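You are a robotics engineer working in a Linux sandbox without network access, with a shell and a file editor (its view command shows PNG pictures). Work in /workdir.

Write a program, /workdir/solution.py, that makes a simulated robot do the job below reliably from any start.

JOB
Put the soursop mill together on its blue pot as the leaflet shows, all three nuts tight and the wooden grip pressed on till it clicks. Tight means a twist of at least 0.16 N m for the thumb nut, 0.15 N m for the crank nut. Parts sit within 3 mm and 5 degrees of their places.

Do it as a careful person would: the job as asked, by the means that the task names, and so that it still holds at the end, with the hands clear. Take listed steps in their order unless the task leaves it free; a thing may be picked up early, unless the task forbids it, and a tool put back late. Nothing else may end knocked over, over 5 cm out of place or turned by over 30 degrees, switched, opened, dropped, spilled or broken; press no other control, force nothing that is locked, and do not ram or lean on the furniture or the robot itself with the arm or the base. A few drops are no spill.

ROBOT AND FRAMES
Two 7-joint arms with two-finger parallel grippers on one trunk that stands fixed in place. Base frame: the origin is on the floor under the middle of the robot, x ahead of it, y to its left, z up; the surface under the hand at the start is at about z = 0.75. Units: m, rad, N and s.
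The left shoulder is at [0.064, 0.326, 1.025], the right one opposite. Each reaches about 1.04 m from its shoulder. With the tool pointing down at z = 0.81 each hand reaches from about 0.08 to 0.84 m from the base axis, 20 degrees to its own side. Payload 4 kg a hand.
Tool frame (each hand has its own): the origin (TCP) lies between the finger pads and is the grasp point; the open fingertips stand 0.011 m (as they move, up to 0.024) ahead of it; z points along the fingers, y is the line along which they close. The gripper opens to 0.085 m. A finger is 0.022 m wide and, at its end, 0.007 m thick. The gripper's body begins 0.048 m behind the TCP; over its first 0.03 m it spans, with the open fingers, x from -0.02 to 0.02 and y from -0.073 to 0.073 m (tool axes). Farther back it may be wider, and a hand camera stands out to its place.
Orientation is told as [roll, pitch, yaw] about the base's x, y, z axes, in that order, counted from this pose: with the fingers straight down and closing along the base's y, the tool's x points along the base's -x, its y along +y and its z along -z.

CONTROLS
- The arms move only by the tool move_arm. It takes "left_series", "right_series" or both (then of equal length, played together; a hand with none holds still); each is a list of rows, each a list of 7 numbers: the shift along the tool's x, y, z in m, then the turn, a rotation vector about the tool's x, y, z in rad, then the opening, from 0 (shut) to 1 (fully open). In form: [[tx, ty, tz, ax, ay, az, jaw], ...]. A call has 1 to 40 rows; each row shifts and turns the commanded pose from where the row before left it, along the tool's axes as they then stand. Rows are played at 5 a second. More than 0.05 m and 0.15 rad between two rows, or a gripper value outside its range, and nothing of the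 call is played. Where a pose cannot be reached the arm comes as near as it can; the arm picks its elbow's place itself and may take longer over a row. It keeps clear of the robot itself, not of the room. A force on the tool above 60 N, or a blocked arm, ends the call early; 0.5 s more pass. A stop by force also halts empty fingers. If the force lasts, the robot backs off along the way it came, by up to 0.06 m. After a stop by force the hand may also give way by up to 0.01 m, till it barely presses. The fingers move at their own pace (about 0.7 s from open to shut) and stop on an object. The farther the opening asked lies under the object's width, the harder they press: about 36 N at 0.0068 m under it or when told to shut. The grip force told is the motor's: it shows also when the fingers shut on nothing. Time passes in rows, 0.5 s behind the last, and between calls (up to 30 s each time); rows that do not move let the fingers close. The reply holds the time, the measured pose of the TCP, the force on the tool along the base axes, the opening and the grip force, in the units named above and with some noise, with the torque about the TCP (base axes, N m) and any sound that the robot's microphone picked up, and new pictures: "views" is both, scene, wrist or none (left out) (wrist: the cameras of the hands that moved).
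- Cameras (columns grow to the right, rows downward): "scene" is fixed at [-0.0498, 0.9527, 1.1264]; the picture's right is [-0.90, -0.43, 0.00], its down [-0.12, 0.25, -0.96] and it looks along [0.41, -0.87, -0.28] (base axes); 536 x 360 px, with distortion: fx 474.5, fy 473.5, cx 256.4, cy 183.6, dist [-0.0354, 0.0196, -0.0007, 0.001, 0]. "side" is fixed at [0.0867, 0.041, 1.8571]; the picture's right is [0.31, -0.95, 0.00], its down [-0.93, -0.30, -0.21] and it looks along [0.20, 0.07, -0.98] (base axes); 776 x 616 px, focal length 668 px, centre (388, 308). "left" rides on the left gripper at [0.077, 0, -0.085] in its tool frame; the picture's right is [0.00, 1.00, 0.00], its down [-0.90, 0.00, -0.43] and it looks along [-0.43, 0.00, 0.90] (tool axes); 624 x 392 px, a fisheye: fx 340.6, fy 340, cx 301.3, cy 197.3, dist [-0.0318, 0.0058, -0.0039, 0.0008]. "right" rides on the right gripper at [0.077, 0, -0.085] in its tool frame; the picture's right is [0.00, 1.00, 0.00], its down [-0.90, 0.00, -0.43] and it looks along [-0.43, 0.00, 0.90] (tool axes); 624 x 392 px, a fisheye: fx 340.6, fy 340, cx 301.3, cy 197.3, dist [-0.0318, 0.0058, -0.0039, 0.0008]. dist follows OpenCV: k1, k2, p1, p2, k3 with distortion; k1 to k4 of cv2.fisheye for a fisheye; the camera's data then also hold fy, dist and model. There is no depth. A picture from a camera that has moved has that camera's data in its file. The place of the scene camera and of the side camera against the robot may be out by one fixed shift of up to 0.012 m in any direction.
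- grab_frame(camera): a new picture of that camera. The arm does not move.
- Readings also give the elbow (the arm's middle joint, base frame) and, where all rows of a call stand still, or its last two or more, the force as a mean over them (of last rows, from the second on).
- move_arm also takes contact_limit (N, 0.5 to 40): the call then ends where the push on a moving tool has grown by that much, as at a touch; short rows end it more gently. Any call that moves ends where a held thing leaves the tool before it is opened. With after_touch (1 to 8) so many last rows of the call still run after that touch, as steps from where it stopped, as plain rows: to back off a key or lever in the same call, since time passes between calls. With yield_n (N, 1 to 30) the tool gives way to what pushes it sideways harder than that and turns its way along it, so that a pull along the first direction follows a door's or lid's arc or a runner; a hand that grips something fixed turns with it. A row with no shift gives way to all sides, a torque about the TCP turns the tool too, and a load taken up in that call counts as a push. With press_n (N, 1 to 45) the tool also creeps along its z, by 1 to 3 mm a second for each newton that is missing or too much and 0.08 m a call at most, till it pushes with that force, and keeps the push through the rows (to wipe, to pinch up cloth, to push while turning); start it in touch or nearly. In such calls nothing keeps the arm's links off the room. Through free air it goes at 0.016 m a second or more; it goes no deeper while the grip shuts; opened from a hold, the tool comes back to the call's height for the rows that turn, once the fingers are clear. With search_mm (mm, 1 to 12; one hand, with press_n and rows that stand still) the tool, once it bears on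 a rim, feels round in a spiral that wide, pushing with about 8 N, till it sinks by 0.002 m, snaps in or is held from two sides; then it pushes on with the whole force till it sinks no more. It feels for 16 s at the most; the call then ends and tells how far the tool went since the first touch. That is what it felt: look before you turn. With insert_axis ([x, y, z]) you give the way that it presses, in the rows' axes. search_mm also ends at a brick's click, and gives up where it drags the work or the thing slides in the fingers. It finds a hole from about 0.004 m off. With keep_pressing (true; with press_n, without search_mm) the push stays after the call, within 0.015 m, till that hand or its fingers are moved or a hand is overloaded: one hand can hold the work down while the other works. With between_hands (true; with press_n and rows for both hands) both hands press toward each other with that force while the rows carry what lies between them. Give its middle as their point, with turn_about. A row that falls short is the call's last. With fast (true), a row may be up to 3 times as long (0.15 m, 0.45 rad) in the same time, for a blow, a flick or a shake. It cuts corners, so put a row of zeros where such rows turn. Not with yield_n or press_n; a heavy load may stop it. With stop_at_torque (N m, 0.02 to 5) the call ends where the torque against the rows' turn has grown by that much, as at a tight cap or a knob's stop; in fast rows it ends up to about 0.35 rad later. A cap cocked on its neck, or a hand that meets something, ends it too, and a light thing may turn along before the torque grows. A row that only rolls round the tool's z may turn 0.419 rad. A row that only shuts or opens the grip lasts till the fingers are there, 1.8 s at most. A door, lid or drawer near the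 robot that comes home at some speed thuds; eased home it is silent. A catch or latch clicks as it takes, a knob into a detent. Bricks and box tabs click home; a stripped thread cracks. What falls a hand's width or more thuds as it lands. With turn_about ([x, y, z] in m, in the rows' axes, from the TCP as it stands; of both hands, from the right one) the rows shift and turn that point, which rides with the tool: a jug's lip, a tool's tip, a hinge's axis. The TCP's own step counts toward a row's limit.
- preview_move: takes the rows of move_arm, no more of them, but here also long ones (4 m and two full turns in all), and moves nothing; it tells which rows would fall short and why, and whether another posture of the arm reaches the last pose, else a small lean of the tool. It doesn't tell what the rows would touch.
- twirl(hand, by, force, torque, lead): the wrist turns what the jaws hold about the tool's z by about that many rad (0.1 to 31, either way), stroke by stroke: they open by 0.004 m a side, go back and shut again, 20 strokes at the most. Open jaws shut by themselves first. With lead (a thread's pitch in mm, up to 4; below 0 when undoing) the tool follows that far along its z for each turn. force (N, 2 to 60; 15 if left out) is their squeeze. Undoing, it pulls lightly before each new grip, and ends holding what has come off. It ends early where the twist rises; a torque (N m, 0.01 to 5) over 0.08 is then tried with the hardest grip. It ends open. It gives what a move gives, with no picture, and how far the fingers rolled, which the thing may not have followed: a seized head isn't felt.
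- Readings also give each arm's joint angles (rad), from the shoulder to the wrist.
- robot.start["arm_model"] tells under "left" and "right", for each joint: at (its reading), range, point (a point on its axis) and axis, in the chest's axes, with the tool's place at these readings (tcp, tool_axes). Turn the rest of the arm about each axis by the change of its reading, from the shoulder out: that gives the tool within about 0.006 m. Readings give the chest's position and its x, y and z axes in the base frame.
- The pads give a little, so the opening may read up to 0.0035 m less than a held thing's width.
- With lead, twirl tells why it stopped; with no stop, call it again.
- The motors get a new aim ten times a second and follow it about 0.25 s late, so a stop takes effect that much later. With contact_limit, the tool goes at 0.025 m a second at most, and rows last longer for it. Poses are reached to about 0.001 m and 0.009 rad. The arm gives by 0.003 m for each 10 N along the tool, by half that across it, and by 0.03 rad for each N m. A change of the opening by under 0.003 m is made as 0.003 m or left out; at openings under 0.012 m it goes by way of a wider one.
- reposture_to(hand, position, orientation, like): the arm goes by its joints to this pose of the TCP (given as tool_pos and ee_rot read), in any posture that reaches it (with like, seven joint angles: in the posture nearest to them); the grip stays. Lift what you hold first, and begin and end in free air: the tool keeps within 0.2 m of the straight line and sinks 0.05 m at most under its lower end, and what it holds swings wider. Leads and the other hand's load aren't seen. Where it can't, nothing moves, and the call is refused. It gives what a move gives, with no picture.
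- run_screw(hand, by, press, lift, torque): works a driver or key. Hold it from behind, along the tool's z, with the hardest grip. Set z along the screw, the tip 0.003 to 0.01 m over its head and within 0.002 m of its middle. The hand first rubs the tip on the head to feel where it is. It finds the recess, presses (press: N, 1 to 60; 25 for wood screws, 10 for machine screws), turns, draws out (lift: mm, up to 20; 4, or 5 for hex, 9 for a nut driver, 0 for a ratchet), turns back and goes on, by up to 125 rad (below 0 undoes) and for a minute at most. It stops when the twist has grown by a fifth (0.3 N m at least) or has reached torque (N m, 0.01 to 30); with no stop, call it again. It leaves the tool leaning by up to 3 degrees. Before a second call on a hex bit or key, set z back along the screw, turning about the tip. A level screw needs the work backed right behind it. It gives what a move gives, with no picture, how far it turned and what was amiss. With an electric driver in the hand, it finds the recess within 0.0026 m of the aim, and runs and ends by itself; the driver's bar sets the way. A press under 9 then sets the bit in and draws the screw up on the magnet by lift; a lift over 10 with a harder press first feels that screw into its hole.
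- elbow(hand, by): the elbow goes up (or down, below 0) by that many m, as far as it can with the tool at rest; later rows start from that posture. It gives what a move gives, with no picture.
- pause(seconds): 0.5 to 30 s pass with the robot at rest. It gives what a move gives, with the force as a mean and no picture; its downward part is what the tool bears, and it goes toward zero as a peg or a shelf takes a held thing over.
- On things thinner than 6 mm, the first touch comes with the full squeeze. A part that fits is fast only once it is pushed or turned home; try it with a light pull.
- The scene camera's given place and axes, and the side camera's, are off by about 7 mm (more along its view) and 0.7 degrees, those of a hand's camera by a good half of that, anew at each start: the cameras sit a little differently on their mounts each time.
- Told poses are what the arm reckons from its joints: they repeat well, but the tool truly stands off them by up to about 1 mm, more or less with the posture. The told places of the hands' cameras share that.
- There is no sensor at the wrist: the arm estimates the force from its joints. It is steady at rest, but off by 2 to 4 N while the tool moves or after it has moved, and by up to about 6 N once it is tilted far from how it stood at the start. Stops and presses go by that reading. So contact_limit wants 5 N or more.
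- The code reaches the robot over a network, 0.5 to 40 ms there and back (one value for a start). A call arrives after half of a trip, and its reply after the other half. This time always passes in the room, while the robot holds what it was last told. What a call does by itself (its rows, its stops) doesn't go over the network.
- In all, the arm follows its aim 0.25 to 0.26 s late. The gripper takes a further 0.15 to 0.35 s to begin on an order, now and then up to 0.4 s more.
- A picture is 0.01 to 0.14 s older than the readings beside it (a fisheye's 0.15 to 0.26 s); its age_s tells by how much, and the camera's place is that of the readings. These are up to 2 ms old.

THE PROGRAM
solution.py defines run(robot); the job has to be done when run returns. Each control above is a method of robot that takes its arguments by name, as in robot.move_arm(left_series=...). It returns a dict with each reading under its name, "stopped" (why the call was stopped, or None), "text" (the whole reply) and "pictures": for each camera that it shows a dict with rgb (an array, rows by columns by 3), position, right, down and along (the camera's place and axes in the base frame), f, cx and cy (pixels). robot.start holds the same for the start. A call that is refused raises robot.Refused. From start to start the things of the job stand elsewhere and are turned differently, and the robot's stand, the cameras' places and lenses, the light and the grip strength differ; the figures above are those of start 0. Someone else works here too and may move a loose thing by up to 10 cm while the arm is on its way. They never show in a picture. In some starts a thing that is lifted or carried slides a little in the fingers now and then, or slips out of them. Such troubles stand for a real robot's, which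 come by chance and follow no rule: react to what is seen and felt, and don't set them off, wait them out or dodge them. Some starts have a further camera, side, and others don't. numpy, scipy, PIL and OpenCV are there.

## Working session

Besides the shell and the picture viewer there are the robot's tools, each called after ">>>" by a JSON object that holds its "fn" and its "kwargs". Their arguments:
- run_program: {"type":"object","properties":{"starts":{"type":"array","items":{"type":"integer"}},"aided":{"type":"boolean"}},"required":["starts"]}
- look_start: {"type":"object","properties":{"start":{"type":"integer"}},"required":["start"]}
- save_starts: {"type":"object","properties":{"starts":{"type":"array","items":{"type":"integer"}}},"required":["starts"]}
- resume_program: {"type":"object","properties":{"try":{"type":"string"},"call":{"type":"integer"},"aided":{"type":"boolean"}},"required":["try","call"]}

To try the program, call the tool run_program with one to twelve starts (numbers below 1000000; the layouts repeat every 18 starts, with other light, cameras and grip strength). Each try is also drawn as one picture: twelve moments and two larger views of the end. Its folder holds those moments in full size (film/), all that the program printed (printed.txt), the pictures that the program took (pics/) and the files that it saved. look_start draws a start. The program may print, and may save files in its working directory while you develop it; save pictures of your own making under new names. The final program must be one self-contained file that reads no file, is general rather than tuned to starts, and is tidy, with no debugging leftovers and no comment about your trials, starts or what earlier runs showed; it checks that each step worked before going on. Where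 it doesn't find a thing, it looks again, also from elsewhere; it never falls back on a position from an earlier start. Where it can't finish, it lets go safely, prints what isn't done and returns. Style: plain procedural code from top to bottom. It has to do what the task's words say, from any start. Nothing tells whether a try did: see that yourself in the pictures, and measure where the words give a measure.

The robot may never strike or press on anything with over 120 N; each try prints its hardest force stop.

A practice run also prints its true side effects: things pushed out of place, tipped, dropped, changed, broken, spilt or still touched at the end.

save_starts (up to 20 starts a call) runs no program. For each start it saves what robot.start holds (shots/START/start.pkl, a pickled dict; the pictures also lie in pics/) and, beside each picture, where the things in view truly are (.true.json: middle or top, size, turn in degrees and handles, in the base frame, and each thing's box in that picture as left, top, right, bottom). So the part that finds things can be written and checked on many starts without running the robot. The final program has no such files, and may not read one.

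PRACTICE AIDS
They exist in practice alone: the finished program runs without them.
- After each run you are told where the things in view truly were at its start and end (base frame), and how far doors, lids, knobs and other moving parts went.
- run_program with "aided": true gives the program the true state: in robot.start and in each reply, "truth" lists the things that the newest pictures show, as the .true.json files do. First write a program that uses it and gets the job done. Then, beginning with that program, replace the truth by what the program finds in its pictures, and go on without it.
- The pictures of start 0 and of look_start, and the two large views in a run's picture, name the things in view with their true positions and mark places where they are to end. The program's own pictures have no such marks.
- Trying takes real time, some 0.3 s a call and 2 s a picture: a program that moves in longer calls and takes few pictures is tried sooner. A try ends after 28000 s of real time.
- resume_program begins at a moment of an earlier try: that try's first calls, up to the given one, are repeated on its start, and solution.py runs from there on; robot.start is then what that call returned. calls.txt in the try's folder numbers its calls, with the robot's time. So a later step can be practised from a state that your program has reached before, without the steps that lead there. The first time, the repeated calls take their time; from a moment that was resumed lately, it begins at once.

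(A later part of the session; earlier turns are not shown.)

```bash
cd /workdir && ls && wc -l src/* && ls tmp runs
```

```text
__pycache__
build.py
lib0.py
lib1.py
lib2.py
mill.py
mk.sh
pics
runs
shots
solution.py
src
src_old
start0
tmp
   95 src/a_head.py
  100 src/b_shape.py
   68 src/c_parts.py
   77 src/d_vision.py
   62 src/e_fit.py
  373 src/f_arm.py
   90 src/g_look.py
  316 src/h_find.py
  236 src/i_grasp.py
  365 src/j_steps.py
 1782 total
runs:
002_start0
003_start0
004_start0
005_start0
006_start13
007_start13
008_start13
009_start13
010_start13
011_start13
012_start13
013_start18
013_start19
013_start23
014_start20
014_start21
014_start22
014_start24
014_start25
014_start26
014_start27
014_start28
015_start29
015_start30
015_start31
015_start32
015_start33
015_start34
015_start35
016_start18
016_start19
016_start21
016_start22
016_start31
016_start35
017_start36
017_start37
017_start38
017_start39
017_start40
017_start41
017_start42
017_start43
017_start44
018_start36
018_start38
018_start39
018_start40
018_start41
018_start42
019_start45
019_start46
019_start47
019_start48
019_start49
019_start50
019_start51
019_start52
019_start53
019_start57
020_start45
020_start46
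020_start49
020_start57
021_start49
022_start49
023_start57
024_start57
025_start49
026_start57

tmp:
a.py
base.py
both.sh
c1.py
c2.py
c3.py
c4.py
c5.py
crop.py
data.py
dev.py
e1.py
ed.py
extra.py
fits.py
g1.py
g2.py
g3.py
g4.py
g5.py
g6.py
g7.py
geo.py
gt18.pkl
gt19.pkl
gt20.pkl
gt21.pkl
gt22.pkl
gt23.pkl
gt24.pkl
gt25.pkl
gt26.pkl
gt27.pkl
gt28.pkl
gt29.pkl
gt30.pkl
gt31.pkl
gt32.pkl
gt33.pkl
gt34.pkl
gt35.pkl
lg.sh
lint.py
m.png
m2.png
m3.png
m_crank.png
m_rotor.png
m_sieve.png
mont.py
mounts0.pkl
mounts13.pkl
o1.py
o_a.txt
o_b.txt
o_c.txt
p1.py
p2.py
p3.py
p4.py
p5.py
p6.py
p7.py
prep18.pkl
prep19.pkl
prep20.pkl
prep21.pkl
prep22.pkl
prep23.pkl
prep24.pkl
prep25.pkl
prep26.pkl
prep27.pkl
prep28.pkl
prep29.pkl
prep30.pkl
prep31.pkl
prep32.pkl
prep33.pkl
prep34.pkl
prep35.pkl
prof
q1.py
q2.py
r1.py
r2.py
r2_18.pkl
r2_27.pkl
r3.py
rp.py
s1.py
s2.py
s3.py
sheet.py
sheet0.png
sheet1.png
sheet2.png
show.py
sl.py
st.sh
stock18.pkl
stock19.pkl
stock20.pkl
stock21.pkl
stock22.pkl
stock23.pkl
stock24.pkl
stock25.pkl
stock27.pkl
stock28.pkl
stock29.pkl
stock30.pkl
stock31.pkl
stock32.pkl
stock33.pkl
stock34.pkl
sum.py
table18.pkl
table19.pkl
table20.pkl
table21.pkl
table22.pkl
table23.pkl
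table24.pkl
table25.pkl
table26.pkl
table27.pkl
table28.pkl
table29.pkl
table30.pkl
table31.pkl
table32.pkl
table33.pkl
table34.pkl
table35.pkl
tn.py
tr.py
truth.py
ty.py
v.py
w1.py
x1.py
x2.py
x3.py
x4.py
x5.py
x6.py
```

```bash
cd /workdir && cat src/j_steps.py
```

```text
# ---------------------------------------------------------------- the steps of the leaflet

SNUG, TIGHT = 0.1, 0.28
FASTENED = ("first thumb nut", "second thumb nut", "crank nut", "grip")
THREAD = 0.0055  # how far over its seat a nut comes to rest on the start of its thread


def handy_direction():
    """The way for the crank to point in which the left hand holds it best."""
    return azimuth(S.places["pot"][:3, 3] - shoulder("left")) + np.radians(110)


def seat_of(name):
    """The pose at which the part is to sit, going by what is known of the mill."""
    _, parent, offset = SEATS[name]
    yaw = handy_direction() if name in ("hopper", "rotor") else azimuth(S.places[parent][:3, 0])
    return pose(apply(S.places[parent], np.array(offset) * MM), UP * (yaw - 0.09 * (name == "hopper")))


def hand_for(name):
    """The hand on whose side the part is laid out, unless its seat is too far for that one."""
    hand, seat = SEATS[name][0], seat_of(name)[:3, 3]
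    own, others = (np.hypot(*(seat - shoulder(h))[:2]) for h in (hand, other(hand)))
    return other(hand) if "thumb nut" in name and own > max(others, 0.66) else hand


def ways_to_sit(name, seat):
    """(cost, pose)s: the seat, turned in each way that comes to the same. The crank is to point at the left hand."""
    count = 2 if name in ("hopper", "rotor", "bar", "crank") else 24
    ways = [spun(seat, angle) for angle in np.arange(count) * 2 * np.pi / count]
    return [(0.0, T) for T in ways if name != "crank" or T[:3, 0] @ heading(handy_direction()) > 0]


def rise_for(name, seat):
    """How high over its seat the part is clear of the mill."""
    points = obstacles(name)
    beneath = np.linalg.norm(points[:, :2] - seat[:2, 3], axis=1) < max(PARTS[name].radius + 0.02, 0.085 * (seat[2, 3] < 0.86))
    return points[beneath, 2].max() - seat[2, 3] + 0.02


def screens(*left_out):
    return [(PARTS[name], S.places[name]) for name in S.mounted if name not in left_out]


def move_mill(change):
    for name in ["pot"] + S.mounted:
        S.places[name] = change @ S.places[name]


def follow_mill(views):
    """Measure where the mill stands now; returns whether the views show it near its known place."""
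    base, sight = ("hopper", "hopper") if S.mounted else ("pot", "rim")
    T = fit(sight, S.places[base], views, [0.005, 0.005, 0.0002, 0.001, 0.001, 0.01], (12, 10, 8, 6, 5, 4, 3, 2, 1.5, 1),
            screens(base))
    if match(sight, T, views, screens(base)) < 0.22:
        return False
    move_mill(T @ inv(S.places[base]))
    if S.mounted:
        base, sight = ("bar", "bar") if "bar" in S.mounted else ("hopper", "ears")
        T = fit(sight, best_spin(sight, S.places[base], views, screens(base)), views, [0.0002] * 5 + [0.03], screens=screens(base))
        change = turned(np.eye(4), UP * turn_of(T @ inv(S.places[base]))[2], S.places["hopper"][:3, 3])
        move_mill(change)
    return True


def find_mill(hand):
    """Look for the mill from high above, after it has been moved."""
    base = "hopper" if S.mounted else "pot"
    old = S.places[base]
    views = look_at(hand, old[:3, 3], [(yaw, 0.3) for yaw in (2.2, np.pi, 4.1)], 0.36)
    if not views:
        raise Trouble("the mill cannot be seen")
    starts = [T for x in (-0.08, 0, 0.08) for y in (-0.08, 0, 0.08)
              for T in best_shifted(PARTS[base], [shifted(spun(old, a), [x, y, 0]) for a in np.radians(range(-40, 41, 8))],
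                                    views, 0.006, 0.042, [0], 1)]
    T = max((fit(base, T, views, [0.01, 0.01, 1e-4, 1e-4, 1e-4, 0.1], (6, 4, 3, 2, 1.5, 1)) for T in starts),
            key=lambda T: match(base, T, views))
    if match(base, T, views) < 0.2:
        raise Trouble("the mill was not found")
    move_mill(T @ inv(old))


def view_seat(hand, name):
    """Views from three sides of where the part is to sit."""
    for again in range(3):
        point = seat_of(name)[:3, 3]
        views = circle(hand, np.r_[point[:2], max(point[2], 0.845)], 0.2 if point[2] < 0.87 else 0.16)
        if len(views) > 1 and follow_mill(views) and np.linalg.norm(seat_of(name)[:3, 3] - point) < 0.015:
            return views
        find_mill(hand)
    raise Trouble(f"the seat of the {name} was not made out")


def measure_seat(name, views):
    """Fit the very thing that the part is to go onto; returns the seat."""
    if name == "rotor":
        S.places["sieve"] = fit("sieve", S.places["sieve"], views, [0.002, 0.002, 0.0003, 0.002, 0.002, 0.001],
                                screens=screens("sieve"))
    if name == "crank":
        S.places["rotor"] = fit("rotor", best_spin("rotor", S.places["rotor"], views, screens("rotor"), 88), views,
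                                [0.001, 0.001, 0.0003, 0.01, 0.01, 0.05], screens=screens("rotor"))
    if name in ("spring", "bush", "bar", "crank"):
        S.places["rotor"] = fit("shaft", S.places["rotor"], views, [0.001, 0.001, 0.0003, 0.02, 0.02, 0.01],
                                (6, 4, 3, 2, 1.5, 1, 1), screens("rotor"), about=UP * 0.015)
    if name == "bar":
        S.places["hopper"] = fit("ears", S.places["hopper"], views, [0.001, 0.001, 0.0003, 0.001, 0.001, 0.02], screens=screens())
    if name in ("crank nut", "grip"):
        S.places["crank"] = fit("crank", best_spin("crank", S.places["crank"], views, screens("crank"), 40), views,
                                [0.001, 0.001, 0.001, 0.02, 0.05, 0.05], (6, 4, 3, 2, 1.5, 1, 1), screens("crank"), about=(0, 0, 0))
    if "thumb nut" in name:
        return fit("stud", seat_of(name), views, [0.0015, 0.0015, 0.0002, 0.001, 0.001, 0.001], (8, 6, 4, 3, 2, 1.5, 1, 1))
    return seat_of(name)


def seen_on_seat(name, seat, views):
    """(match, pose) of the part on its seat or, if it has to be driven home, a little over that."""
    slack, hiding = [0.002, 0.002, 0.002, 0.04, 0.08 if name == "crank" else 0.04, 0.03], screens(name)
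    starts = [shifted(seat, UP * up) for up in ((0, 0.005, 0.01) if name in FASTENED else (0,))]
    if name in ("hopper", "rotor", "crank", "crank nut"):
        starts = [best_spin(name, T, views, hiding, {"crank": 180, "crank nut": 30}.get(name, 90)) for T in starts]
    found = [fit(name, T, views, slack, (8, 6, 4, 3, 2, 1.5, 1, 1), hiding, about=(0, 0, 0)) for T in starts]
    return max(((match(name, T, views, hiding), T) for T in found), key=lambda x: x[0])


def thread_on(hand, start, goal, allowed_short, lever=None):
    """Lower the held part from start to the goal. Where it catches, lift it a little and try beside that spot."""
    glide(hand, carrying(hand, start), 0.02)
    short = lower(hand, goal, 0.002 if gap(start, goal) > 0.04 else 0.0012)
    for count in range(1, 16):
        if short < allowed_short:
            return
        aside = heading(2.4 * count) * (0.5 + 0.12 * count) * MM
        twist = UP * (count % 3 - 1) * (count > 3) * 0.0008 / lever if lever else UP * 0
        share = min((short + 0.004) / (start[2, 3] - goal[2, 3]), 1.0)
        over, under = (turned(shifted(T, aside), twist, T[:3, 3])
                       for T in (shifted(goal, share * (start[:3, 3] - goal[:3, 3])), goal))
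        move(hand, shifted(S.aim[hand], UP * 0.004))
        glide(hand, carrying(hand, over))
        short = lower(hand, under)
    if short >= allowed_short:
        raise Trouble(f"the {S.held[hand].name} does not go down onto its seat")


def bring(hand, name, seat):
    """Fetch the part and lower it as far as it goes by its own weight."""
    S.mounted = [part for part in S.mounted if part != name]
    rise, ways = rise_for(name, seat), ways_to_sit(name, seat)
    fetch(hand, name, ways, rise)
    load = S.held[hand]
    goal = best_goal(hand, name, load.pose, load.width, ways, rise - 0.002)
    if goal is None:
        raise Trouble(f"the {name} cannot be brought over its seat")
    go(hand, carrying(hand, shifted(goal, UP * rise)))
    view = look(hand)
    if not inspect(hand, view):
        raise Trouble(f"the {name} has slid in the fingers")
    base, sight = ("hopper", "hopper") if S.mounted else ("pot", "rim")
    if match(sight, S.places[base], [without(view, [(name, view.tool @ load.pose)])], screens(base), 2.5) < 0.2:
        raise Trouble("the mill has been moved")
    start = shifted(goal, UP * {"hopper": 0.03, "sieve": 0.02, "rotor": 0.017, "grip": 0.022}.get(name, 0.014))
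    if name in ("spring", "bush", "bar", "crank"):
        start = pose(apply(S.places["rotor"], UP * 0.105), goal[:3, :3])
    if name == "bar":
        midway = pose(apply(S.places["rotor"], UP * 0.077), goal[:3, :3])
        thread_on(hand, start, midway, 0.001)
        start = shifted(goal, UP * 0.0195)
    allowed_short = {"hopper": 0.004, "spring": 0.008, "bush": 0.008, "grip": 0.0175}.get(name, 0.003 + THREAD * ("nut" in name))
    thread_on(hand, start, goal, allowed_short, {"bar": STUD, "crank": 0.01}.get(name))
    S.places[name] = tool(hand) @ load.pose if name in FASTENED else goal
    S.mounted.append(name)


def straddle(hand, tips, width, yaws=np.pi + np.radians([0, 45, -45, 90, -90])):
    """Set the open fingers upright round a thing of this width, with their tips down to a point."""
    prepare(hand, width + 0.014)
    for yaw in yaws:
        goal = down_at(tips + UP * reach_of_tips(width), yaw)
        high = posture(hand, shifted(goal, UP * 0.04))
        if high and follow(hand, high[1], goal) is not None:
            go(hand, shifted(goal, UP * 0.04))
            if move(hand, goal, 0.004, contact_limit=8) and gap(tool(hand), goal) > 0.002:
                raise Trouble(f"the {hand} fingers met something on the mill")
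            return
    raise Trouble(f"the {hand} hand cannot reach over the mill")


def turn_crank(angle, width, height):
    """Lead the crank round by its pin or its grip, which has this width at this height."""
    crank = S.places["crank"]
    park("right")
    straddle("left", apply(crank, [PIN, 0, height]), width, azimuth(crank[:3, 0]) + np.array([np.pi, 0]))
    set_opening("left", 0)
    start = S.aim["left"]
    play("left", [turned(start, UP * a, crank[:3, 3]) for a in np.linspace(0, angle, 4 + int(abs(angle) / 0.06))[1:]])
    for name in {"rotor", "crank", "crank nut", "grip"} & set(S.mounted):
        S.places[name] = turned(S.places[name], UP * angle, crank[:3, 3])
    let_go("left")


def hold_crank(hand):
    """Set the fingers loosely round the crank's free end, so that the rotor cannot turn."""
    prepare(hand, 0.045)
    crank, points, options = levelled(S.places["crank"]), obstacles("crank"), []
    for lean in np.radians([65, 55]):
        for spin in np.radians([0, 10, -10, 20, -20]):
            T = (crank @ pose([0.05, 0, 0.005], UP * (np.pi + spin)) @ DOWN @ pose(turn=(0, -lean, 0))
                 @ pose(-UP * reach_of_tips(0.024)))
            before = clearance(T, 0.045, points) > 0.002 and posture(hand, backed(T, 0.07))
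            if before and way_is_clear(hand, [backed(T, 0.07)]) and follow(hand, before[1], T) is not None:
                options.append((before[0] + 4 * abs(spin) - 3 * lean, T))
    if not options:
        raise Trouble("the crank cannot be held")
    T = min(options, key=lambda option: option[0])[1]
    go(hand, backed(T, 0.07))
    glide(hand, backed(T, 0.025))
    if move(hand, T, 0.004, contact_limit=8) and gap(tool(hand), T) > 0.003:
        raise Trouble("the fingers met something at the crank")
    set_opening(hand, 0.024)


def screw_down(hand, name, seat):
    """Run the nut between the fingers down its thread and tighten it."""
    height = tool(hand)[2, 3]
    lowest, snug = height - (S.places[name][2, 3] - seat[2, 3]) - 0.0005, False
    for _ in range(9):
        stroke = dict(by=1.0, force=40, torque=TIGHT) if snug else dict(by=15, torque=SNUG)
        reply = note(S.robot.twirl(hand=hand, lead=1.0, **stroke))
        lose_aim(hand)
        S.opening[hand], stopped = width_of(hand), reply["stopped"] or ""
        if "nothing" in stopped:
            S.mounted.remove(name)
            del S.places[name]
            raise Trouble(f"the {name} fell off its thread")
        height = max(height - reply["fingers rolled"] / (2 * np.pi) * MM, lowest)
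        glide(hand, down_at([*tool(hand)[:2, 3], height], azimuth(-tool(hand)[:3, 0])))
        if snug and "torque asked for" in stopped:
            return S.fast.append(name)
        snug = snug or bool(stopped)
    raise Trouble(f"the {name} does not come tight")


def tighten(hand, name, seat):
    """Tighten a nut that is held on its thread, or stands on it."""
    load, width = S.held[hand], GRASPS[name][0].width
    if load and (np.linalg.norm(load.pose[:2, 3]) > 0.0015 or tilt(load.pose) < np.pi - 0.04):
        let_go(hand)
    if not S.held[hand]:
        straddle(hand, apply(S.places[name], UP * 0.005), width)
    S.held[hand] = None
    if name == "crank nut":
        hold_crank(other(hand))
    screw_down(hand, name, seat)
    if name == "crank nut":
        let_go(other(hand), 0.016)
    let_go(hand)


def press_grip(hand, seat):
    """Press the grip onto its pin, harder and harder until it clicks: in the fingers if it is held, else with their tips."""
    if S.held[hand]:
        goal, limits = carrying(hand, shifted(seat, -UP * 0.012)), (15, 25)
    else:
        park(hand)
        hand, limits = other(hand), (20, 30, 40)
        straddle(hand, apply(S.places["grip"], UP * 0.048), 0)
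        set_opening(hand, 0)
        goal = shifted(S.aim[hand], -UP * (S.places["grip"][2, 3] - seat[2, 3] + 0.04))
    S.held[hand] = None
    for limit in limits:
        if not S.clicked:
            move(hand, goal, 0.002, contact_limit=limit)
    if S.clicked or limit == 40:
        S.fast.append("grip")
    let_go(hand)


def advance(name):
    """Look at the part's seat and do what is still lacking there; returns whether nothing was."""
    hand = hand_for(name)
    views = view_seat(hand, name)
    seat = measure_seat(name, views)
    score, T = seen_on_seat(name, seat, views)
    S.before = S.before or SimpleNamespace(score=score, views=views)
    aside, above = np.linalg.norm(T[:2, 3] - seat[:2, 3]), T[2, 3] - seat[2, 3]
    there = score > max(0.25, S.before.score + 0.1) and aside < 0.003 and tilt(T) < np.radians(12 if name == "crank" else 7)
    if there:
        S.mounted += [name] * (name not in S.mounted)
        level = name in ("hopper", "sieve", "bar")
        S.places[name] = pose([*T[:2, 3], seat[2, 3]], UP * azimuth(T[:3, 0])) if level else T
        if -0.004 < above < 0.0025 and (name in S.fast or name not in FASTENED):
            return True
    S.clicked = False
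    askew = wrap(handy_direction() - azimuth(S.places["crank"][:3, 0])) if name == "crank nut" else 0
    if abs(askew) > np.radians(20):
        turn_crank(np.clip(askew, -1.2, 1.2), 0.008, 0.018)
        return False
    if not (there and name in FASTENED):
        bring(hand, name, seat)
    if "nut" in name:
        tighten(hand, name, seat)
    elif name == "grip":
        press_grip(hand, seat)
    else:
        let_go(hand)
    return False


def line_up():
    """Look whether the crank lies along the bar, as in the leaflet, and turn it if not; returns whether it did."""
    S.places["grip"] = measure_seat("grip", view_seat("left", "grip"))
    askew = wrap(azimuth(S.places["bar"][:3, 0]) - azimuth(S.places["crank"][:3, 0]), np.pi)
    if abs(askew) < np.radians(3):
        return True
    turn_crank(askew, GRASPS["grip"][0].width, 0.025)
    return False


def withdraw():
    """Bring both hands into free air, and set down what they still hold."""
    for hand in HANDS[::-1]:
        rest()
        lose_aim(hand)
        load = S.held[hand]
        if load:
            move(hand, shifted(S.aim[hand], UP * np.clip(0.94 - (tool(hand) @ load.pose)[2, 3], 0, 0.12)), 0.01)
            set_down(hand, free_places(load.name, [hand], levelled(tool(hand) @ load.pose)))
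        elif not way_is_clear(hand, [tool(hand)]):
            set_opening(hand, width_of(hand) + 0.01)
            move(hand, backed(S.aim[hand], 0.06), 0.01)


def lay_down(hand):
    """Lower what the hand still holds onto whatever is beneath it, and let go."""
    move(hand, shifted(S.aim[hand], UP * (TABLE - tool(hand)[2, 3])), 0.004, contact_limit=6)
    let_go(hand)


def attempt(step, *arguments):
    """Do a step, after leaving behind what went wrong in the last; None if it goes wrong itself."""
    try:
        if S.troubled:
            withdraw()
        S.troubled = False
        return step(*arguments)
    except Trouble as trouble:
        print(f"Trouble: {trouble}.")
        S.troubled = True


def run(robot):
    begin(robot)
    lacking = list(SEATS)
    if any(attempt(look_round) for _ in range(2)):
        for name in ("grip", "spring"):
            any(attempt(stand_up, name) for _ in range(4))
        while lacking and any(attempt(advance, lacking[0]) for _ in range(8)):
            lacking, S.before = lacking[1:], None
    if not lacking and not any(attempt(line_up) for _ in range(4)):
        lacking.append("crank along the bar")
    for hand in HANDS:
        attempt(park, hand)
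        if S.held[hand]:
            S.troubled = False
            attempt(lay_down, hand)
    print(f"Not done: {', '.join(lacking)}." if lacking else "The mill is together.")
```

```bash
cd /workdir && cat tmp/dev.py && echo ------- && cat tmp/x4.py && echo ------- && cat tmp/x5.py && echo ------- && cat tmp/x6.py && cat tmp/st.sh mk.sh
```

```text
# ---- development harness
import pickle,os,sys,time,json,traceback,builtins
np.set_printoptions(precision=2,suppress=True,linewidth=200)
D=SimpleNamespace(calls=0,fits=[],log=None,t0=time.time(),quiet=0,truth={},last={},lastlook=0)
def log(*a):
    if D.log is None: D.log=open('log.txt','a')
    builtins.print(f'[{D.calls} {float(S.now.get("clock",0)) if hasattr(S,"now") else 0:.0f}s]',*a,file=D.log,flush=True)
def print(*a): builtins.print(*a); log('PRINT',*a)
NAMES={'enamel catch pot':'pot','mill hopper':'hopper','sieve disc':'sieve','red paddle rotor':'rotor','coil spring':'spring','brass bush':'bush','bridge bar':'bar','crank arm':'crank','crank nut':'crank nut','wooden crank grip':'grip','thumb nut':'thumb nut'}
class Proxy:
    def __init__(s,r): s.r=r; s.Refused=r.Refused; s.start=r.start
    def __getattr__(s,k):
        def f(**kw):
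            try: rep=getattr(s.r,k)(**kw)
            except s.Refused as e: log('REFUSED',k,e); raise
            D.calls+=1; D.last=rep
            if rep.get('truth'): D.truth=rep['truth']
            t=rep.get('text','')
            extra=[l for l in t.split('\n') if l.strip() and not l.startswith(('clock','left_','right_','chest','picture','truth','left joints','right joints','stopped in row'))]
            hand=kw.get('hand') or ('left' if 'left_series' in kw else 'right')
            with open('trace.txt','a') as h:
                if hand+'_tool_pos' in rep: h.write(f'{D.calls} {rep["clock"]} {k} {hand} {len(kw.get(hand+"_series",[]))} {np.array(rep[hand+"_tool_pos"])*1000} {np.degrees(rep[hand+"_ee_rot"])} F{np.array(rep[hand+"_wrist_force"])} T{np.array(rep[hand+"_torque"])} w{rep[hand+"_grip_width"]*1000:.1f} {kw.get("contact_limit","")} {(rep.get("stopped") or "")[:40]}\n')
            if k!='grab_frame' and (rep.get('stopped') or extra): log(k,{a:(round(b,2) if isinstance(b,float) else b) for a,b in kw.items() if 'series' not in a and a not in('views','like','position','orientation')},'|',(rep.get('stopped') or '')[:110],'|',' / '.join(extra)[:400])
            return rep
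        return f
def show(T): return f'{(T[:3,3]*1000).round(1)} tilt {np.degrees(tilt(T)):.1f}@{np.degrees(azimuth(T[:3,2])):.0f} yaw {np.degrees(azimuth(T[:3,0])):.1f}'
def vs_truth(name,T):
    c=apply(T,PARTS[name].middle); L=[t for t in D.truth if NAMES.get(t['name'])==name.replace('first ','').replace('second ','')]
    if not L: return ''
    t=min(L,key=lambda t:np.linalg.norm(c-t['centre'])); return f'TRUE-ME {((t["centre"]-c)*1000).round(1)} tilt {t["tilt"]} yaw {t["yaw"]}'
_look=look
def look(hand):
    v=_look(hand); v.id=(os.getcwd(),D.calls,hand); v.width=float(reading(hand,'grip_width')); D.lastlook=D.calls
    with open('views.pkl','ab') as f: pickle.dump(dict(id=v.id,width=v.width,reading=tool(hand),aim=S.aim[hand],held=S.held[hand],mount=S.mount[hand],places=dict(S.places),mounted=list(S.mounted),truth=D.last.get('truth'),**{k:getattr(v,k) for k in('tool','focal','centre','dist')},rgb=v.rgb.astype(np.uint8)),f)
    return v
def keep(name,T,views):
    with open('fits.pkl','ab') as f: pickle.dump((D.calls,name,T,[(v.id,v.pose) for v in views]),f)
_fit=fit
def fit(name,start,views,slack,*a,**k):
    T=_fit(name,start,views,slack,*a,**k)
    if not D.quiet:
        sc=k.get('screens',a[1] if len(a)>1 else ())
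        log('  fit',name,[v.id[1] for v in views],show(T),'d',((T[:3,3]-start[:3,3])*1000).round(1),'m',np.array([match(name,T,[v],sc) for v in views]),vs_truth(name,T) if T[2,3]>0.5 else '')
        keep(name,T,views)
    return T
def wrap_fn(name,before=None,after=None,quiet=0):
    f=globals()[name]
    def g(*a,**k):
        if before: before(*a,**k)
        D.quiet+=quiet
        try: r=f(*a,**k)
        finally: D.quiet-=quiet
        if after: after(r,*a,**k)
        return r
    globals()[name]=g
def _rec(r,name,views,point,reach):
    if not D.quiet: log('  recognise',name,[v.id[1] for v in views],f'{r[0]:.2f}',show(r[1]),vs_truth(name,r[1])); keep(name,r[1],views)
wrap_fn('recognise',after=_rec,quiet=1)
wrap_fn('find_fittings',quiet=1)
wrap_fn('find_mill',before=lambda *a:log('FIND MILL'),quiet=1)
wrap_fn('take_stock',after=lambda r,v,*a:log('stock',[x.id[1] for x in v],{n:(middle_of(n)*1000).round().astype(int).tolist()+[round(np.degrees(tilt(S.places[n])))] if n in S.places else None for n in SEATS if n not in S.mounted}),quiet=1)
wrap_fn('take',before=lambda h,n,g,o:log('take',h,n,f'lean {np.degrees(np.pi-tilt(g.pose)):.0f} tooltilt {np.degrees(np.pi-tilt(S.places[n]@g.pose)):.0f} cost {g.cost:.1f} room {(o-g.width)*1000:.0f}'),after=lambda r,h,n,g,o:log('  taken',f'pinch {S.held[h].width*1000:.1f} now {width_of(h)*1000:.1f} off plan',(S.held[h].pose[:3,3]-inv(g.pose)[:3,3])*1000))
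wrap_fn('lower',after=lambda r,h,g,*a,**k:log('  lower',S.held[h].name,f'short {r*1000:.1f}',((tool(h)@S.held[h].pose)[:2,3]*1000).round(1),'F',reading(h,'wrist_force')))
wrap_fn('set_down',before=lambda h,p:log('set_down',h,S.held[h].name))
def _sos(r,n,seat,v):
    log('onseat',n,f'score {r[0]:.2f} off',((r[1][:3,3]-seat[:3,3])*1000).round(1),f'tilt {np.degrees(tilt(r[1])):.1f} yaw {np.degrees(azimuth(r[1][:3,0])):.1f} seat',show(seat),vs_truth(n,r[1])); keep(n,r[1],v)
wrap_fn('seen_on_seat',after=_sos,quiet=1)
def _sih(r,n,start,v,*a):
    log('  inhand',n,v.id[1],f'score {r[1]:.2f} px {r[2]:.1f} d',((r[0][:3,3]-start[:3,3])*1000).round(1),np.degrees(turn_of(r[0]@inv(start))).round(1)); keep(n,v.tool@r[0],[v])
wrap_fn('seen_in_hand',after=_sih,quiet=1)
wrap_fn('hold_crank',before=lambda h:log('FENCE'))
wrap_fn('turn_crank',before=lambda a,*r:log(f'TURN{np.degrees(a):.1f}'))
wrap_fn('straddle',before=lambda *a:log('STRADDLE'))
wrap_fn('press_grip',after=lambda r,h,s:log('PRESSED',S.clicked))
wrap_fn('detour',after=lambda r,h,g:log('DETOUR',r))
def checkpoint(tag):
    import resource
    st={k:v for k,v in vars(S).items() if k!='robot'}
    if S.before: st['before']=SimpleNamespace(score=S.before.score,views=[SimpleNamespace(**{k:x for k,x in vars(v).items() if k not in('smooth','edges')}) for v in S.before.views])
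    st['now']={k:v for k,v in S.now.items() if k!='pictures'}
    pickle.dump((D.calls,st),open(f'cp_{tag}.pkl','wb')); log('CHECKPOINT',tag,f'real {time.time()-D.t0:.0f} cpu {time.process_time():.0f} rss {resource.getrusage(0).ru_maxrss//1024}')
wrap_fn('line_up',before=lambda:checkpoint(f'{D.calls}_line_up'))
wrap_fn('advance',before=lambda n:checkpoint(f'{D.calls}_{n.replace(" ","_")}'))
_run=run
def run(robot):
    try: _run(Proxy(robot))
    except Exception: log(traceback.format_exc()); raise
    finally: checkpoint('end')
def restore(robot,path):
    D.calls,st=pickle.load(open('/workdir/runs/'+path,'rb')); vars(S).update(st); S.robot=robot; S.samples={h:0 for h in HANDS}; D.t0=time.time()
    S.now.update({k:v for k,v in robot.start.items() if k.startswith(('left_','right_','clock'))})
    for v in (S.before.views if S.before else ()): v.smooth=cv2.GaussianBlur(v.rgb.astype(np.float32),(0,0),0.6); v.edges=edge_directions(v.smooth)
-------
START=int(os.getcwd().split('start')[-1]) if 'start' in os.getcwd() else 0
def state(tag,h='right'):
    look(h); t={x['name']:x for x in D.truth}
    g=lambda n:t.get(n,{'yaw':np.nan,'tilt':np.nan,'centre':[0,0,0]})
    r,a,n,hp=g('red paddle rotor'),g('crank arm'),g('crank nut'),g('mill hopper')
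    log('STATE',tag,f"hop {hp['yaw']:.0f} rotor {r['yaw']:.0f}/t{r['tilt']} crank {a['yaw']:.0f}/t{a['tilt']}/z{a['centre'][2]*1000:.0f} off {wrap(a['yaw']-r['yaw'],90):.0f} nut-rotor {(n['yaw']-r['yaw'])%360:.0f} z{n['centre'][2]*1000:.0f}")
class Done(Exception): pass
_adv=advance
def advance(name): return True if 'thumb' in name else _adv(name)
def stand_up(name): return True
def screw_down(hand,name,seat):
    if START%3==1: set_opening(other(hand),0)
    height=tool(hand)[2,3]; lowest=height-(S.places[name][2,3]-seat[2,3])-0.0005; total=0; state('start')
    def tw(**k):
        nonlocal height,total
        reply=note(S.robot.twirl(hand=hand,lead=1.0,**k)); lose_aim(hand); S.opening[hand]=width_of(hand); total+=reply['fingers rolled']
        height=max(height-reply['fingers rolled']/(2*np.pi)*MM,lowest)
        glide(hand,down_at([*tool(hand)[:2,3],height],azimuth(-tool(hand)[:3,0])))
        state(f"{k} rolled {np.degrees(reply['fingers rolled']):.0f} total {total:.1f} {(reply['stopped'] or '')[:30]}"); return reply['stopped']
    for by in (1.5,1.5,3,12,12,2,2):
        tw(by=by,torque=0.1)
    checkpoint('near')
    for i in range(14):
        if tw(by=0.8,torque=0.06): break
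    for tq in (0.1,0.15,0.2,0.28,0.28):
        tw(by=0.6,torque=tq,force=40)
    let_go(other(hand),0.016); state('freed'); checkpoint('tight'); raise Done()
_run2=run
def run(robot):
    try: _run2(robot)
    except Done: pass
-------
def state(tag,h='right'):
    look(h); t={x['name']:x for x in D.truth}
    g=lambda n:t.get(n,{'yaw':np.nan,'tilt':np.nan,'centre':[0,0,0]})
    r,a,n,hp=g('red paddle rotor'),g('crank arm'),g('crank nut'),g('mill hopper')
    c=lambda x:(np.array(x['centre'])*1000).round().astype(int).tolist()
    log('STATE',tag,f"hop {hp['yaw']:.0f}{c(hp)[:2]} rotor {r['yaw']:.0f}/t{r['tilt']} crank {a['yaw']:.0f}/t{a['tilt']}/z{c(a)[2]} off {wrap(a['yaw']-r['yaw'],90):.0f} nut-rotor {(n['yaw']-r['yaw'])%360:.0f} {c(n)} FL",reading('left','wrist_force'))
def tw(**k):
    hand='right'; height=tool(hand)[2,3]
    reply=note(S.robot.twirl(hand=hand,lead=1.0,**k)); lose_aim(hand); S.opening[hand]=width_of(hand)
    glide(hand,down_at([*tool(hand)[:2,3],height-reply['fingers rolled']/(2*np.pi)*MM],azimuth(-tool(hand)[:3,0])))
    state(f"{k} rolled {np.degrees(reply['fingers rolled']):.0f} {(reply['stopped'] or '')[:30]}"); return reply['stopped']
def back(deg,steps):
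    set_opening('right',0); rest()
    for i in range(steps):
        move('right',spun(S.aim['right'],-np.radians(deg))); rest(); state(f'back {deg*(i+1)} T{reading("right","torque")[2]:.2f}')
    set_opening('right',0.042); rest()
def regrip():
    set_opening('left',0.03); rest(1); set_opening('left',0); rest(); state('regripped')
def wedge(deg):
    c=levelled(S.places['crank']); move('left',turned(S.aim['left'],c[:3,1]*np.radians(deg),c[:3,3]),0.002); rest(); state(f'wedge {deg}')
-------
def run(robot):
    restore(Proxy(robot),'020_start57/cp_near.pkl')
    set_opening('left',0); rest(); state('shut')
    wedge(2.5); wedge(2.5)
    tw(by=15,torque=0.1)
    tw(by=0.6,torque=0.22,force=40)
    tw(by=0.6,torque=0.28,force=40)
    regrip()
    tw(by=0.6,torque=0.28,force=40); tw(by=0.6,torque=0.35,force=40)
    back(25,3); regrip(); wedge(2)
    tw(by=15,torque=0.1)
    tw(by=0.6,torque=0.28,force=40)
    let_go('left',0.016); state('freed')
grep -E "STATE|heard|Error|Trouble" runs/$1*/log.txt | sed "s/the twist at the wrist rose to/STOP/; s/hop -*[0-9]*//; s/'//g" | cut -c1-200
cd /workdir && cat tmp/dev.py "$@" > tmp/extra.py && python3 build.py tmp/extra.py && python3 -c "import solution"
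```

```bash
cd /workdir && cat src/a_head.py src/c_parts.py
```

```text
"""Assemble the soursop mill on its blue pot, in the order of the leaflet.

Parts are found with the hand cameras: colour and outline give a first guess, then the edges of a
3-D model are fitted to several views. A pose is a 4 x 4 matrix; units are m, rad, N and s.
"""
from types import SimpleNamespace

import cv2
import numpy as np
from scipy import ndimage
from scipy.spatial import cKDTree
from scipy.spatial.transform import Rotation

MM = 0.001
TABLE = 0.750
BOARD = 0.758
RAILS = 0.768
UP = np.array([0.0, 0.0, 1.0])
HANDS = ("left", "right")
BOARDS = ("left board", "right board")

S = SimpleNamespace()  # the robot, its last readings and what is known of the room


class Trouble(Exception):
    """A step did not work."""


# ---------------------------------------------------------------- poses

def unit(v):
    v = np.asarray(v, float)
    return v / (np.linalg.norm(v, axis=-1, keepdims=True) + 1e-12)


def wrap(angle, period=2 * np.pi):
    return (angle + period / 2) % period - period / 2


def heading(angle):
    return np.array([np.cos(angle), np.sin(angle), 0.0])


def azimuth(v):
    return np.arctan2(v[1], v[0])


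def pose(position=(0, 0, 0), turn=(0, 0, 0)):
    """A pose from a position and a rotation vector or matrix."""
    T = np.eye(4)
    turn = np.array(turn, float)
    T[:3, :3] = turn if turn.ndim == 2 else cv2.Rodrigues(turn)[0]
    T[:3, 3] = position
    return T


def inv(T):
    return pose(-T[:3, :3].T @ T[:3, 3], T[:3, :3].T)


def apply(T, points):
    return np.asarray(points) @ T[:3, :3].T + T[:3, 3]


def turn_of(T):
    return Rotation.from_matrix(T[:3, :3]).as_rotvec()


def shifted(T, by):
    return pose(T[:3, 3] + by, T[:3, :3])


def turned(T, turn, about):
    """T turned about a point of the base frame."""
    return pose(about, turn) @ pose(-np.asarray(about)) @ T


def tilt(T):
    return np.arccos(np.clip(T[2, 2], -1, 1))


def levelled(T, to=0.0):
    """T with its z axis set upright, or to this tilt, by the shortest turn."""
    return turned(T, unit(np.cross(T[:3, 2], UP) + 1e-7 * T[:3, 0]) * (tilt(T) - to), T[:3, 3])


def spun(T, angle):
    """T turned about its own z axis."""
    return T @ pose(turn=UP * angle)


def gap(A, B):
    return np.linalg.norm(A[:3, 3] - B[:3, 3])


# ---------------------------------------------------------------- the parts, upright, with the origin under their middle

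def ring(r, z, x=0.0):
    """The mouth of a hole in a flat face."""
    return lathe([(r, z + 0.02), (0, z + 0.02)], x, sides=32)


def paddle(start):
    a, z = np.radians(start + np.linspace(0, 108.7, 13)), np.linspace(0, 21.8, 13)
    return loft([np.c_[r * np.cos(a), r * np.sin(a), z + up] for r, up in ((9, 0), (46, 0), (46, 2), (9, 2), (9, 0))],
                closed=False)


RIM = lathe(arc(77.2, 67.7, 2.35, -90, 270, 17), sides=72)
SHAFT = [lathe([(0, 3), (3.5, 3), (3.5, 14.6), (10, 14.6), (10, 24.5), (5, 24.5), (5, 79.7), (0, 79.7)], sides=24),
         box(-3.45, 3.45, -3.45, 3.45, 79.7, 91.2), lathe([(3, 91.2), (3, 101), (2, 102), (0, 102)], sides=16)]
STUD, PIN = 0.0899, 0.0555
EARS = [skin for x in (-1, 1) for skin in (
    box(91.2 * x - 11.1, 91.2 * x + 11.1, -11.5, 11.5, 61.2, 65.2),
    lathe([(2.9, 65.2), (2.9, 82), (2.4, 82.5), (0, 82.5)], x * STUD / MM, sides=16))]

PARTS = {
    "rim": shape(RIM),
    "ears": shape(*EARS),
    "stud": shape(lathe([(2.9, 0), (2.9, 10.5), (2.4, 11), (0, 11)], sides=24)),
    "shaft": shape(*SHAFT),
    "pot": shape(RIM, lathe([(0, 0), (77.5, 0), (77.5, 66), (75.5, 66), (75.5, 3), (0, 3)], sides=48)),
    "hopper": shape(*EARS, lathe([(43.8, 0), (55, 0), (55, 13), (71, 13), (74, 20), (83.6, 20), (83.6, 21.5), (58.3, 21.5),
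                                  (81.7, 65.5), (78.5, 65.5), (52.5, 14), (52.5, 3), (43.8, 3), (43.8, 0)], sides=64)),
    "leaflet": shape(loft([[(x, y, z) for y in np.linspace(210, -210, 15)]
                           for x, z in [*np.linspace((-97, 1), (56, 265), 14), (96, 0)]], closed=False)),
    "left board": shape(loft([[(x, y, 8) for y in np.linspace(134, -134, 6)] for x in np.linspace(-154, 154, 6)], closed=False)),
    "stands": shape(lathe([(8, 8), (8, 29), (4, 29), (4, 8)], 85, -70, 16), lathe([(4, 8), (4, 17.5), (0, 17.5)], -40, -30, 16),
                    box(-60, -20, 84, 92, 8, 18), box(-60, -20, 46, 54, 8, 18),
                    box(-135, -85, 56, 64, 8, 18), box(-135, -85, -64, -56, 8, 18)),
    "sieve": shape(lathe([(0, 0), (51, 0), (51, 3), (8, 3)], sides=48), ring(45.8, 3),
                   telling(lathe([(8, 3), (8, 19), (5.2, 19), (3.9, 17.5), (3.9, 6), (0, 6)], sides=24))),
    "rotor": shape(paddle(0), paddle(180), *SHAFT),
    "spring": shape(lathe([(6.8, 0), (8.4, 0), (8.4, 21.5), (6.8, 21.5), (6.8, 0)], sides=24)),
    "bush": shape(lathe([(5.7, 0), (11.2, 0), (11.2, 9.1), (5.7, 9.1), (5.7, 0)])),
    "bar": shape(box(-102.6, 102.6, -11.85, 11.85, 0, 6), ring(5.8, 6), ring(3.7, 6, 89.9), ring(3.7, 6, -89.9)),
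    "first thumb nut": shape(lathe([(3.4, 0), (7, 0), (7, 5.5), (12.5, 5.5), (12.5, 16), (3.4, 16), (3.4, 0)])),
    "crank": shape(prism(arc(57.5, 0, 9.8, -90, 90, 13) + arc(-7.1, 6.2, 3.6, 90, 180, 5) + arc(-7.1, -6.2, 3.6, 180, 270, 5),
                         0, 12), telling(box(-3.9, 3.9, -3.9, 3.9, 12, 12.02)), box(-3.9, 3.9, -3.9, 3.9, -0.02, 0),
                   telling(lathe([(4, 12), (4, 28.5), (2.5, 30), (0, 30)], PIN / MM, sides=20))),
    "crank nut": shape(lathe([(0, 9), (3.4, 9), (3.4, 0), (7.5, 0), (7.5, 5.3), (14.6, 5.3, 1.8), (14.6, 12.6, 1.8),
                              (13, 16, 1.8), (0, 18)], sides=48, lobes=6)),
    "grip": shape(lathe([(0, 5), (4, 5), (4, 0), (9.7, 0), (10.7, 1), (10.7, 20), (13.4, 28.8), (12.9, 36.9), (5.7, 41.7),
                         (0, 42)])),
}
PARTS["second thumb nut"], PARTS["right board"] = PARTS["first thumb nut"], PARTS["left board"]


SEATS = {  # in the leaflet's order: the hand that mounts a part, what it sits on, and where on that (mm)
    "hopper": ("left", "pot", (0, 0, 50)),
    "sieve": ("left", "hopper", (0, 0, 3.5)),
    "rotor": ("right", "sieve", (0, 0, 6)),
    "spring": ("right", "rotor", (0, 0, 24.5)),
    "bush": ("right", "rotor", (0, 0, 46)),
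    "bar": ("right", "hopper", (0, 0, 65.3)),
    "first thumb nut": ("left", "hopper", (STUD / MM, 0, 71.4)),
    "second thumb nut": ("left", "hopper", (-STUD / MM, 0, 71.4)),
    "crank": ("right", "rotor", (0, 0, 79.7)),
    "crank nut": ("right", "crank", (0, 0, 12)),
    "grip": ("right", "crank", (PIN / MM, 0, 12)),
}
```

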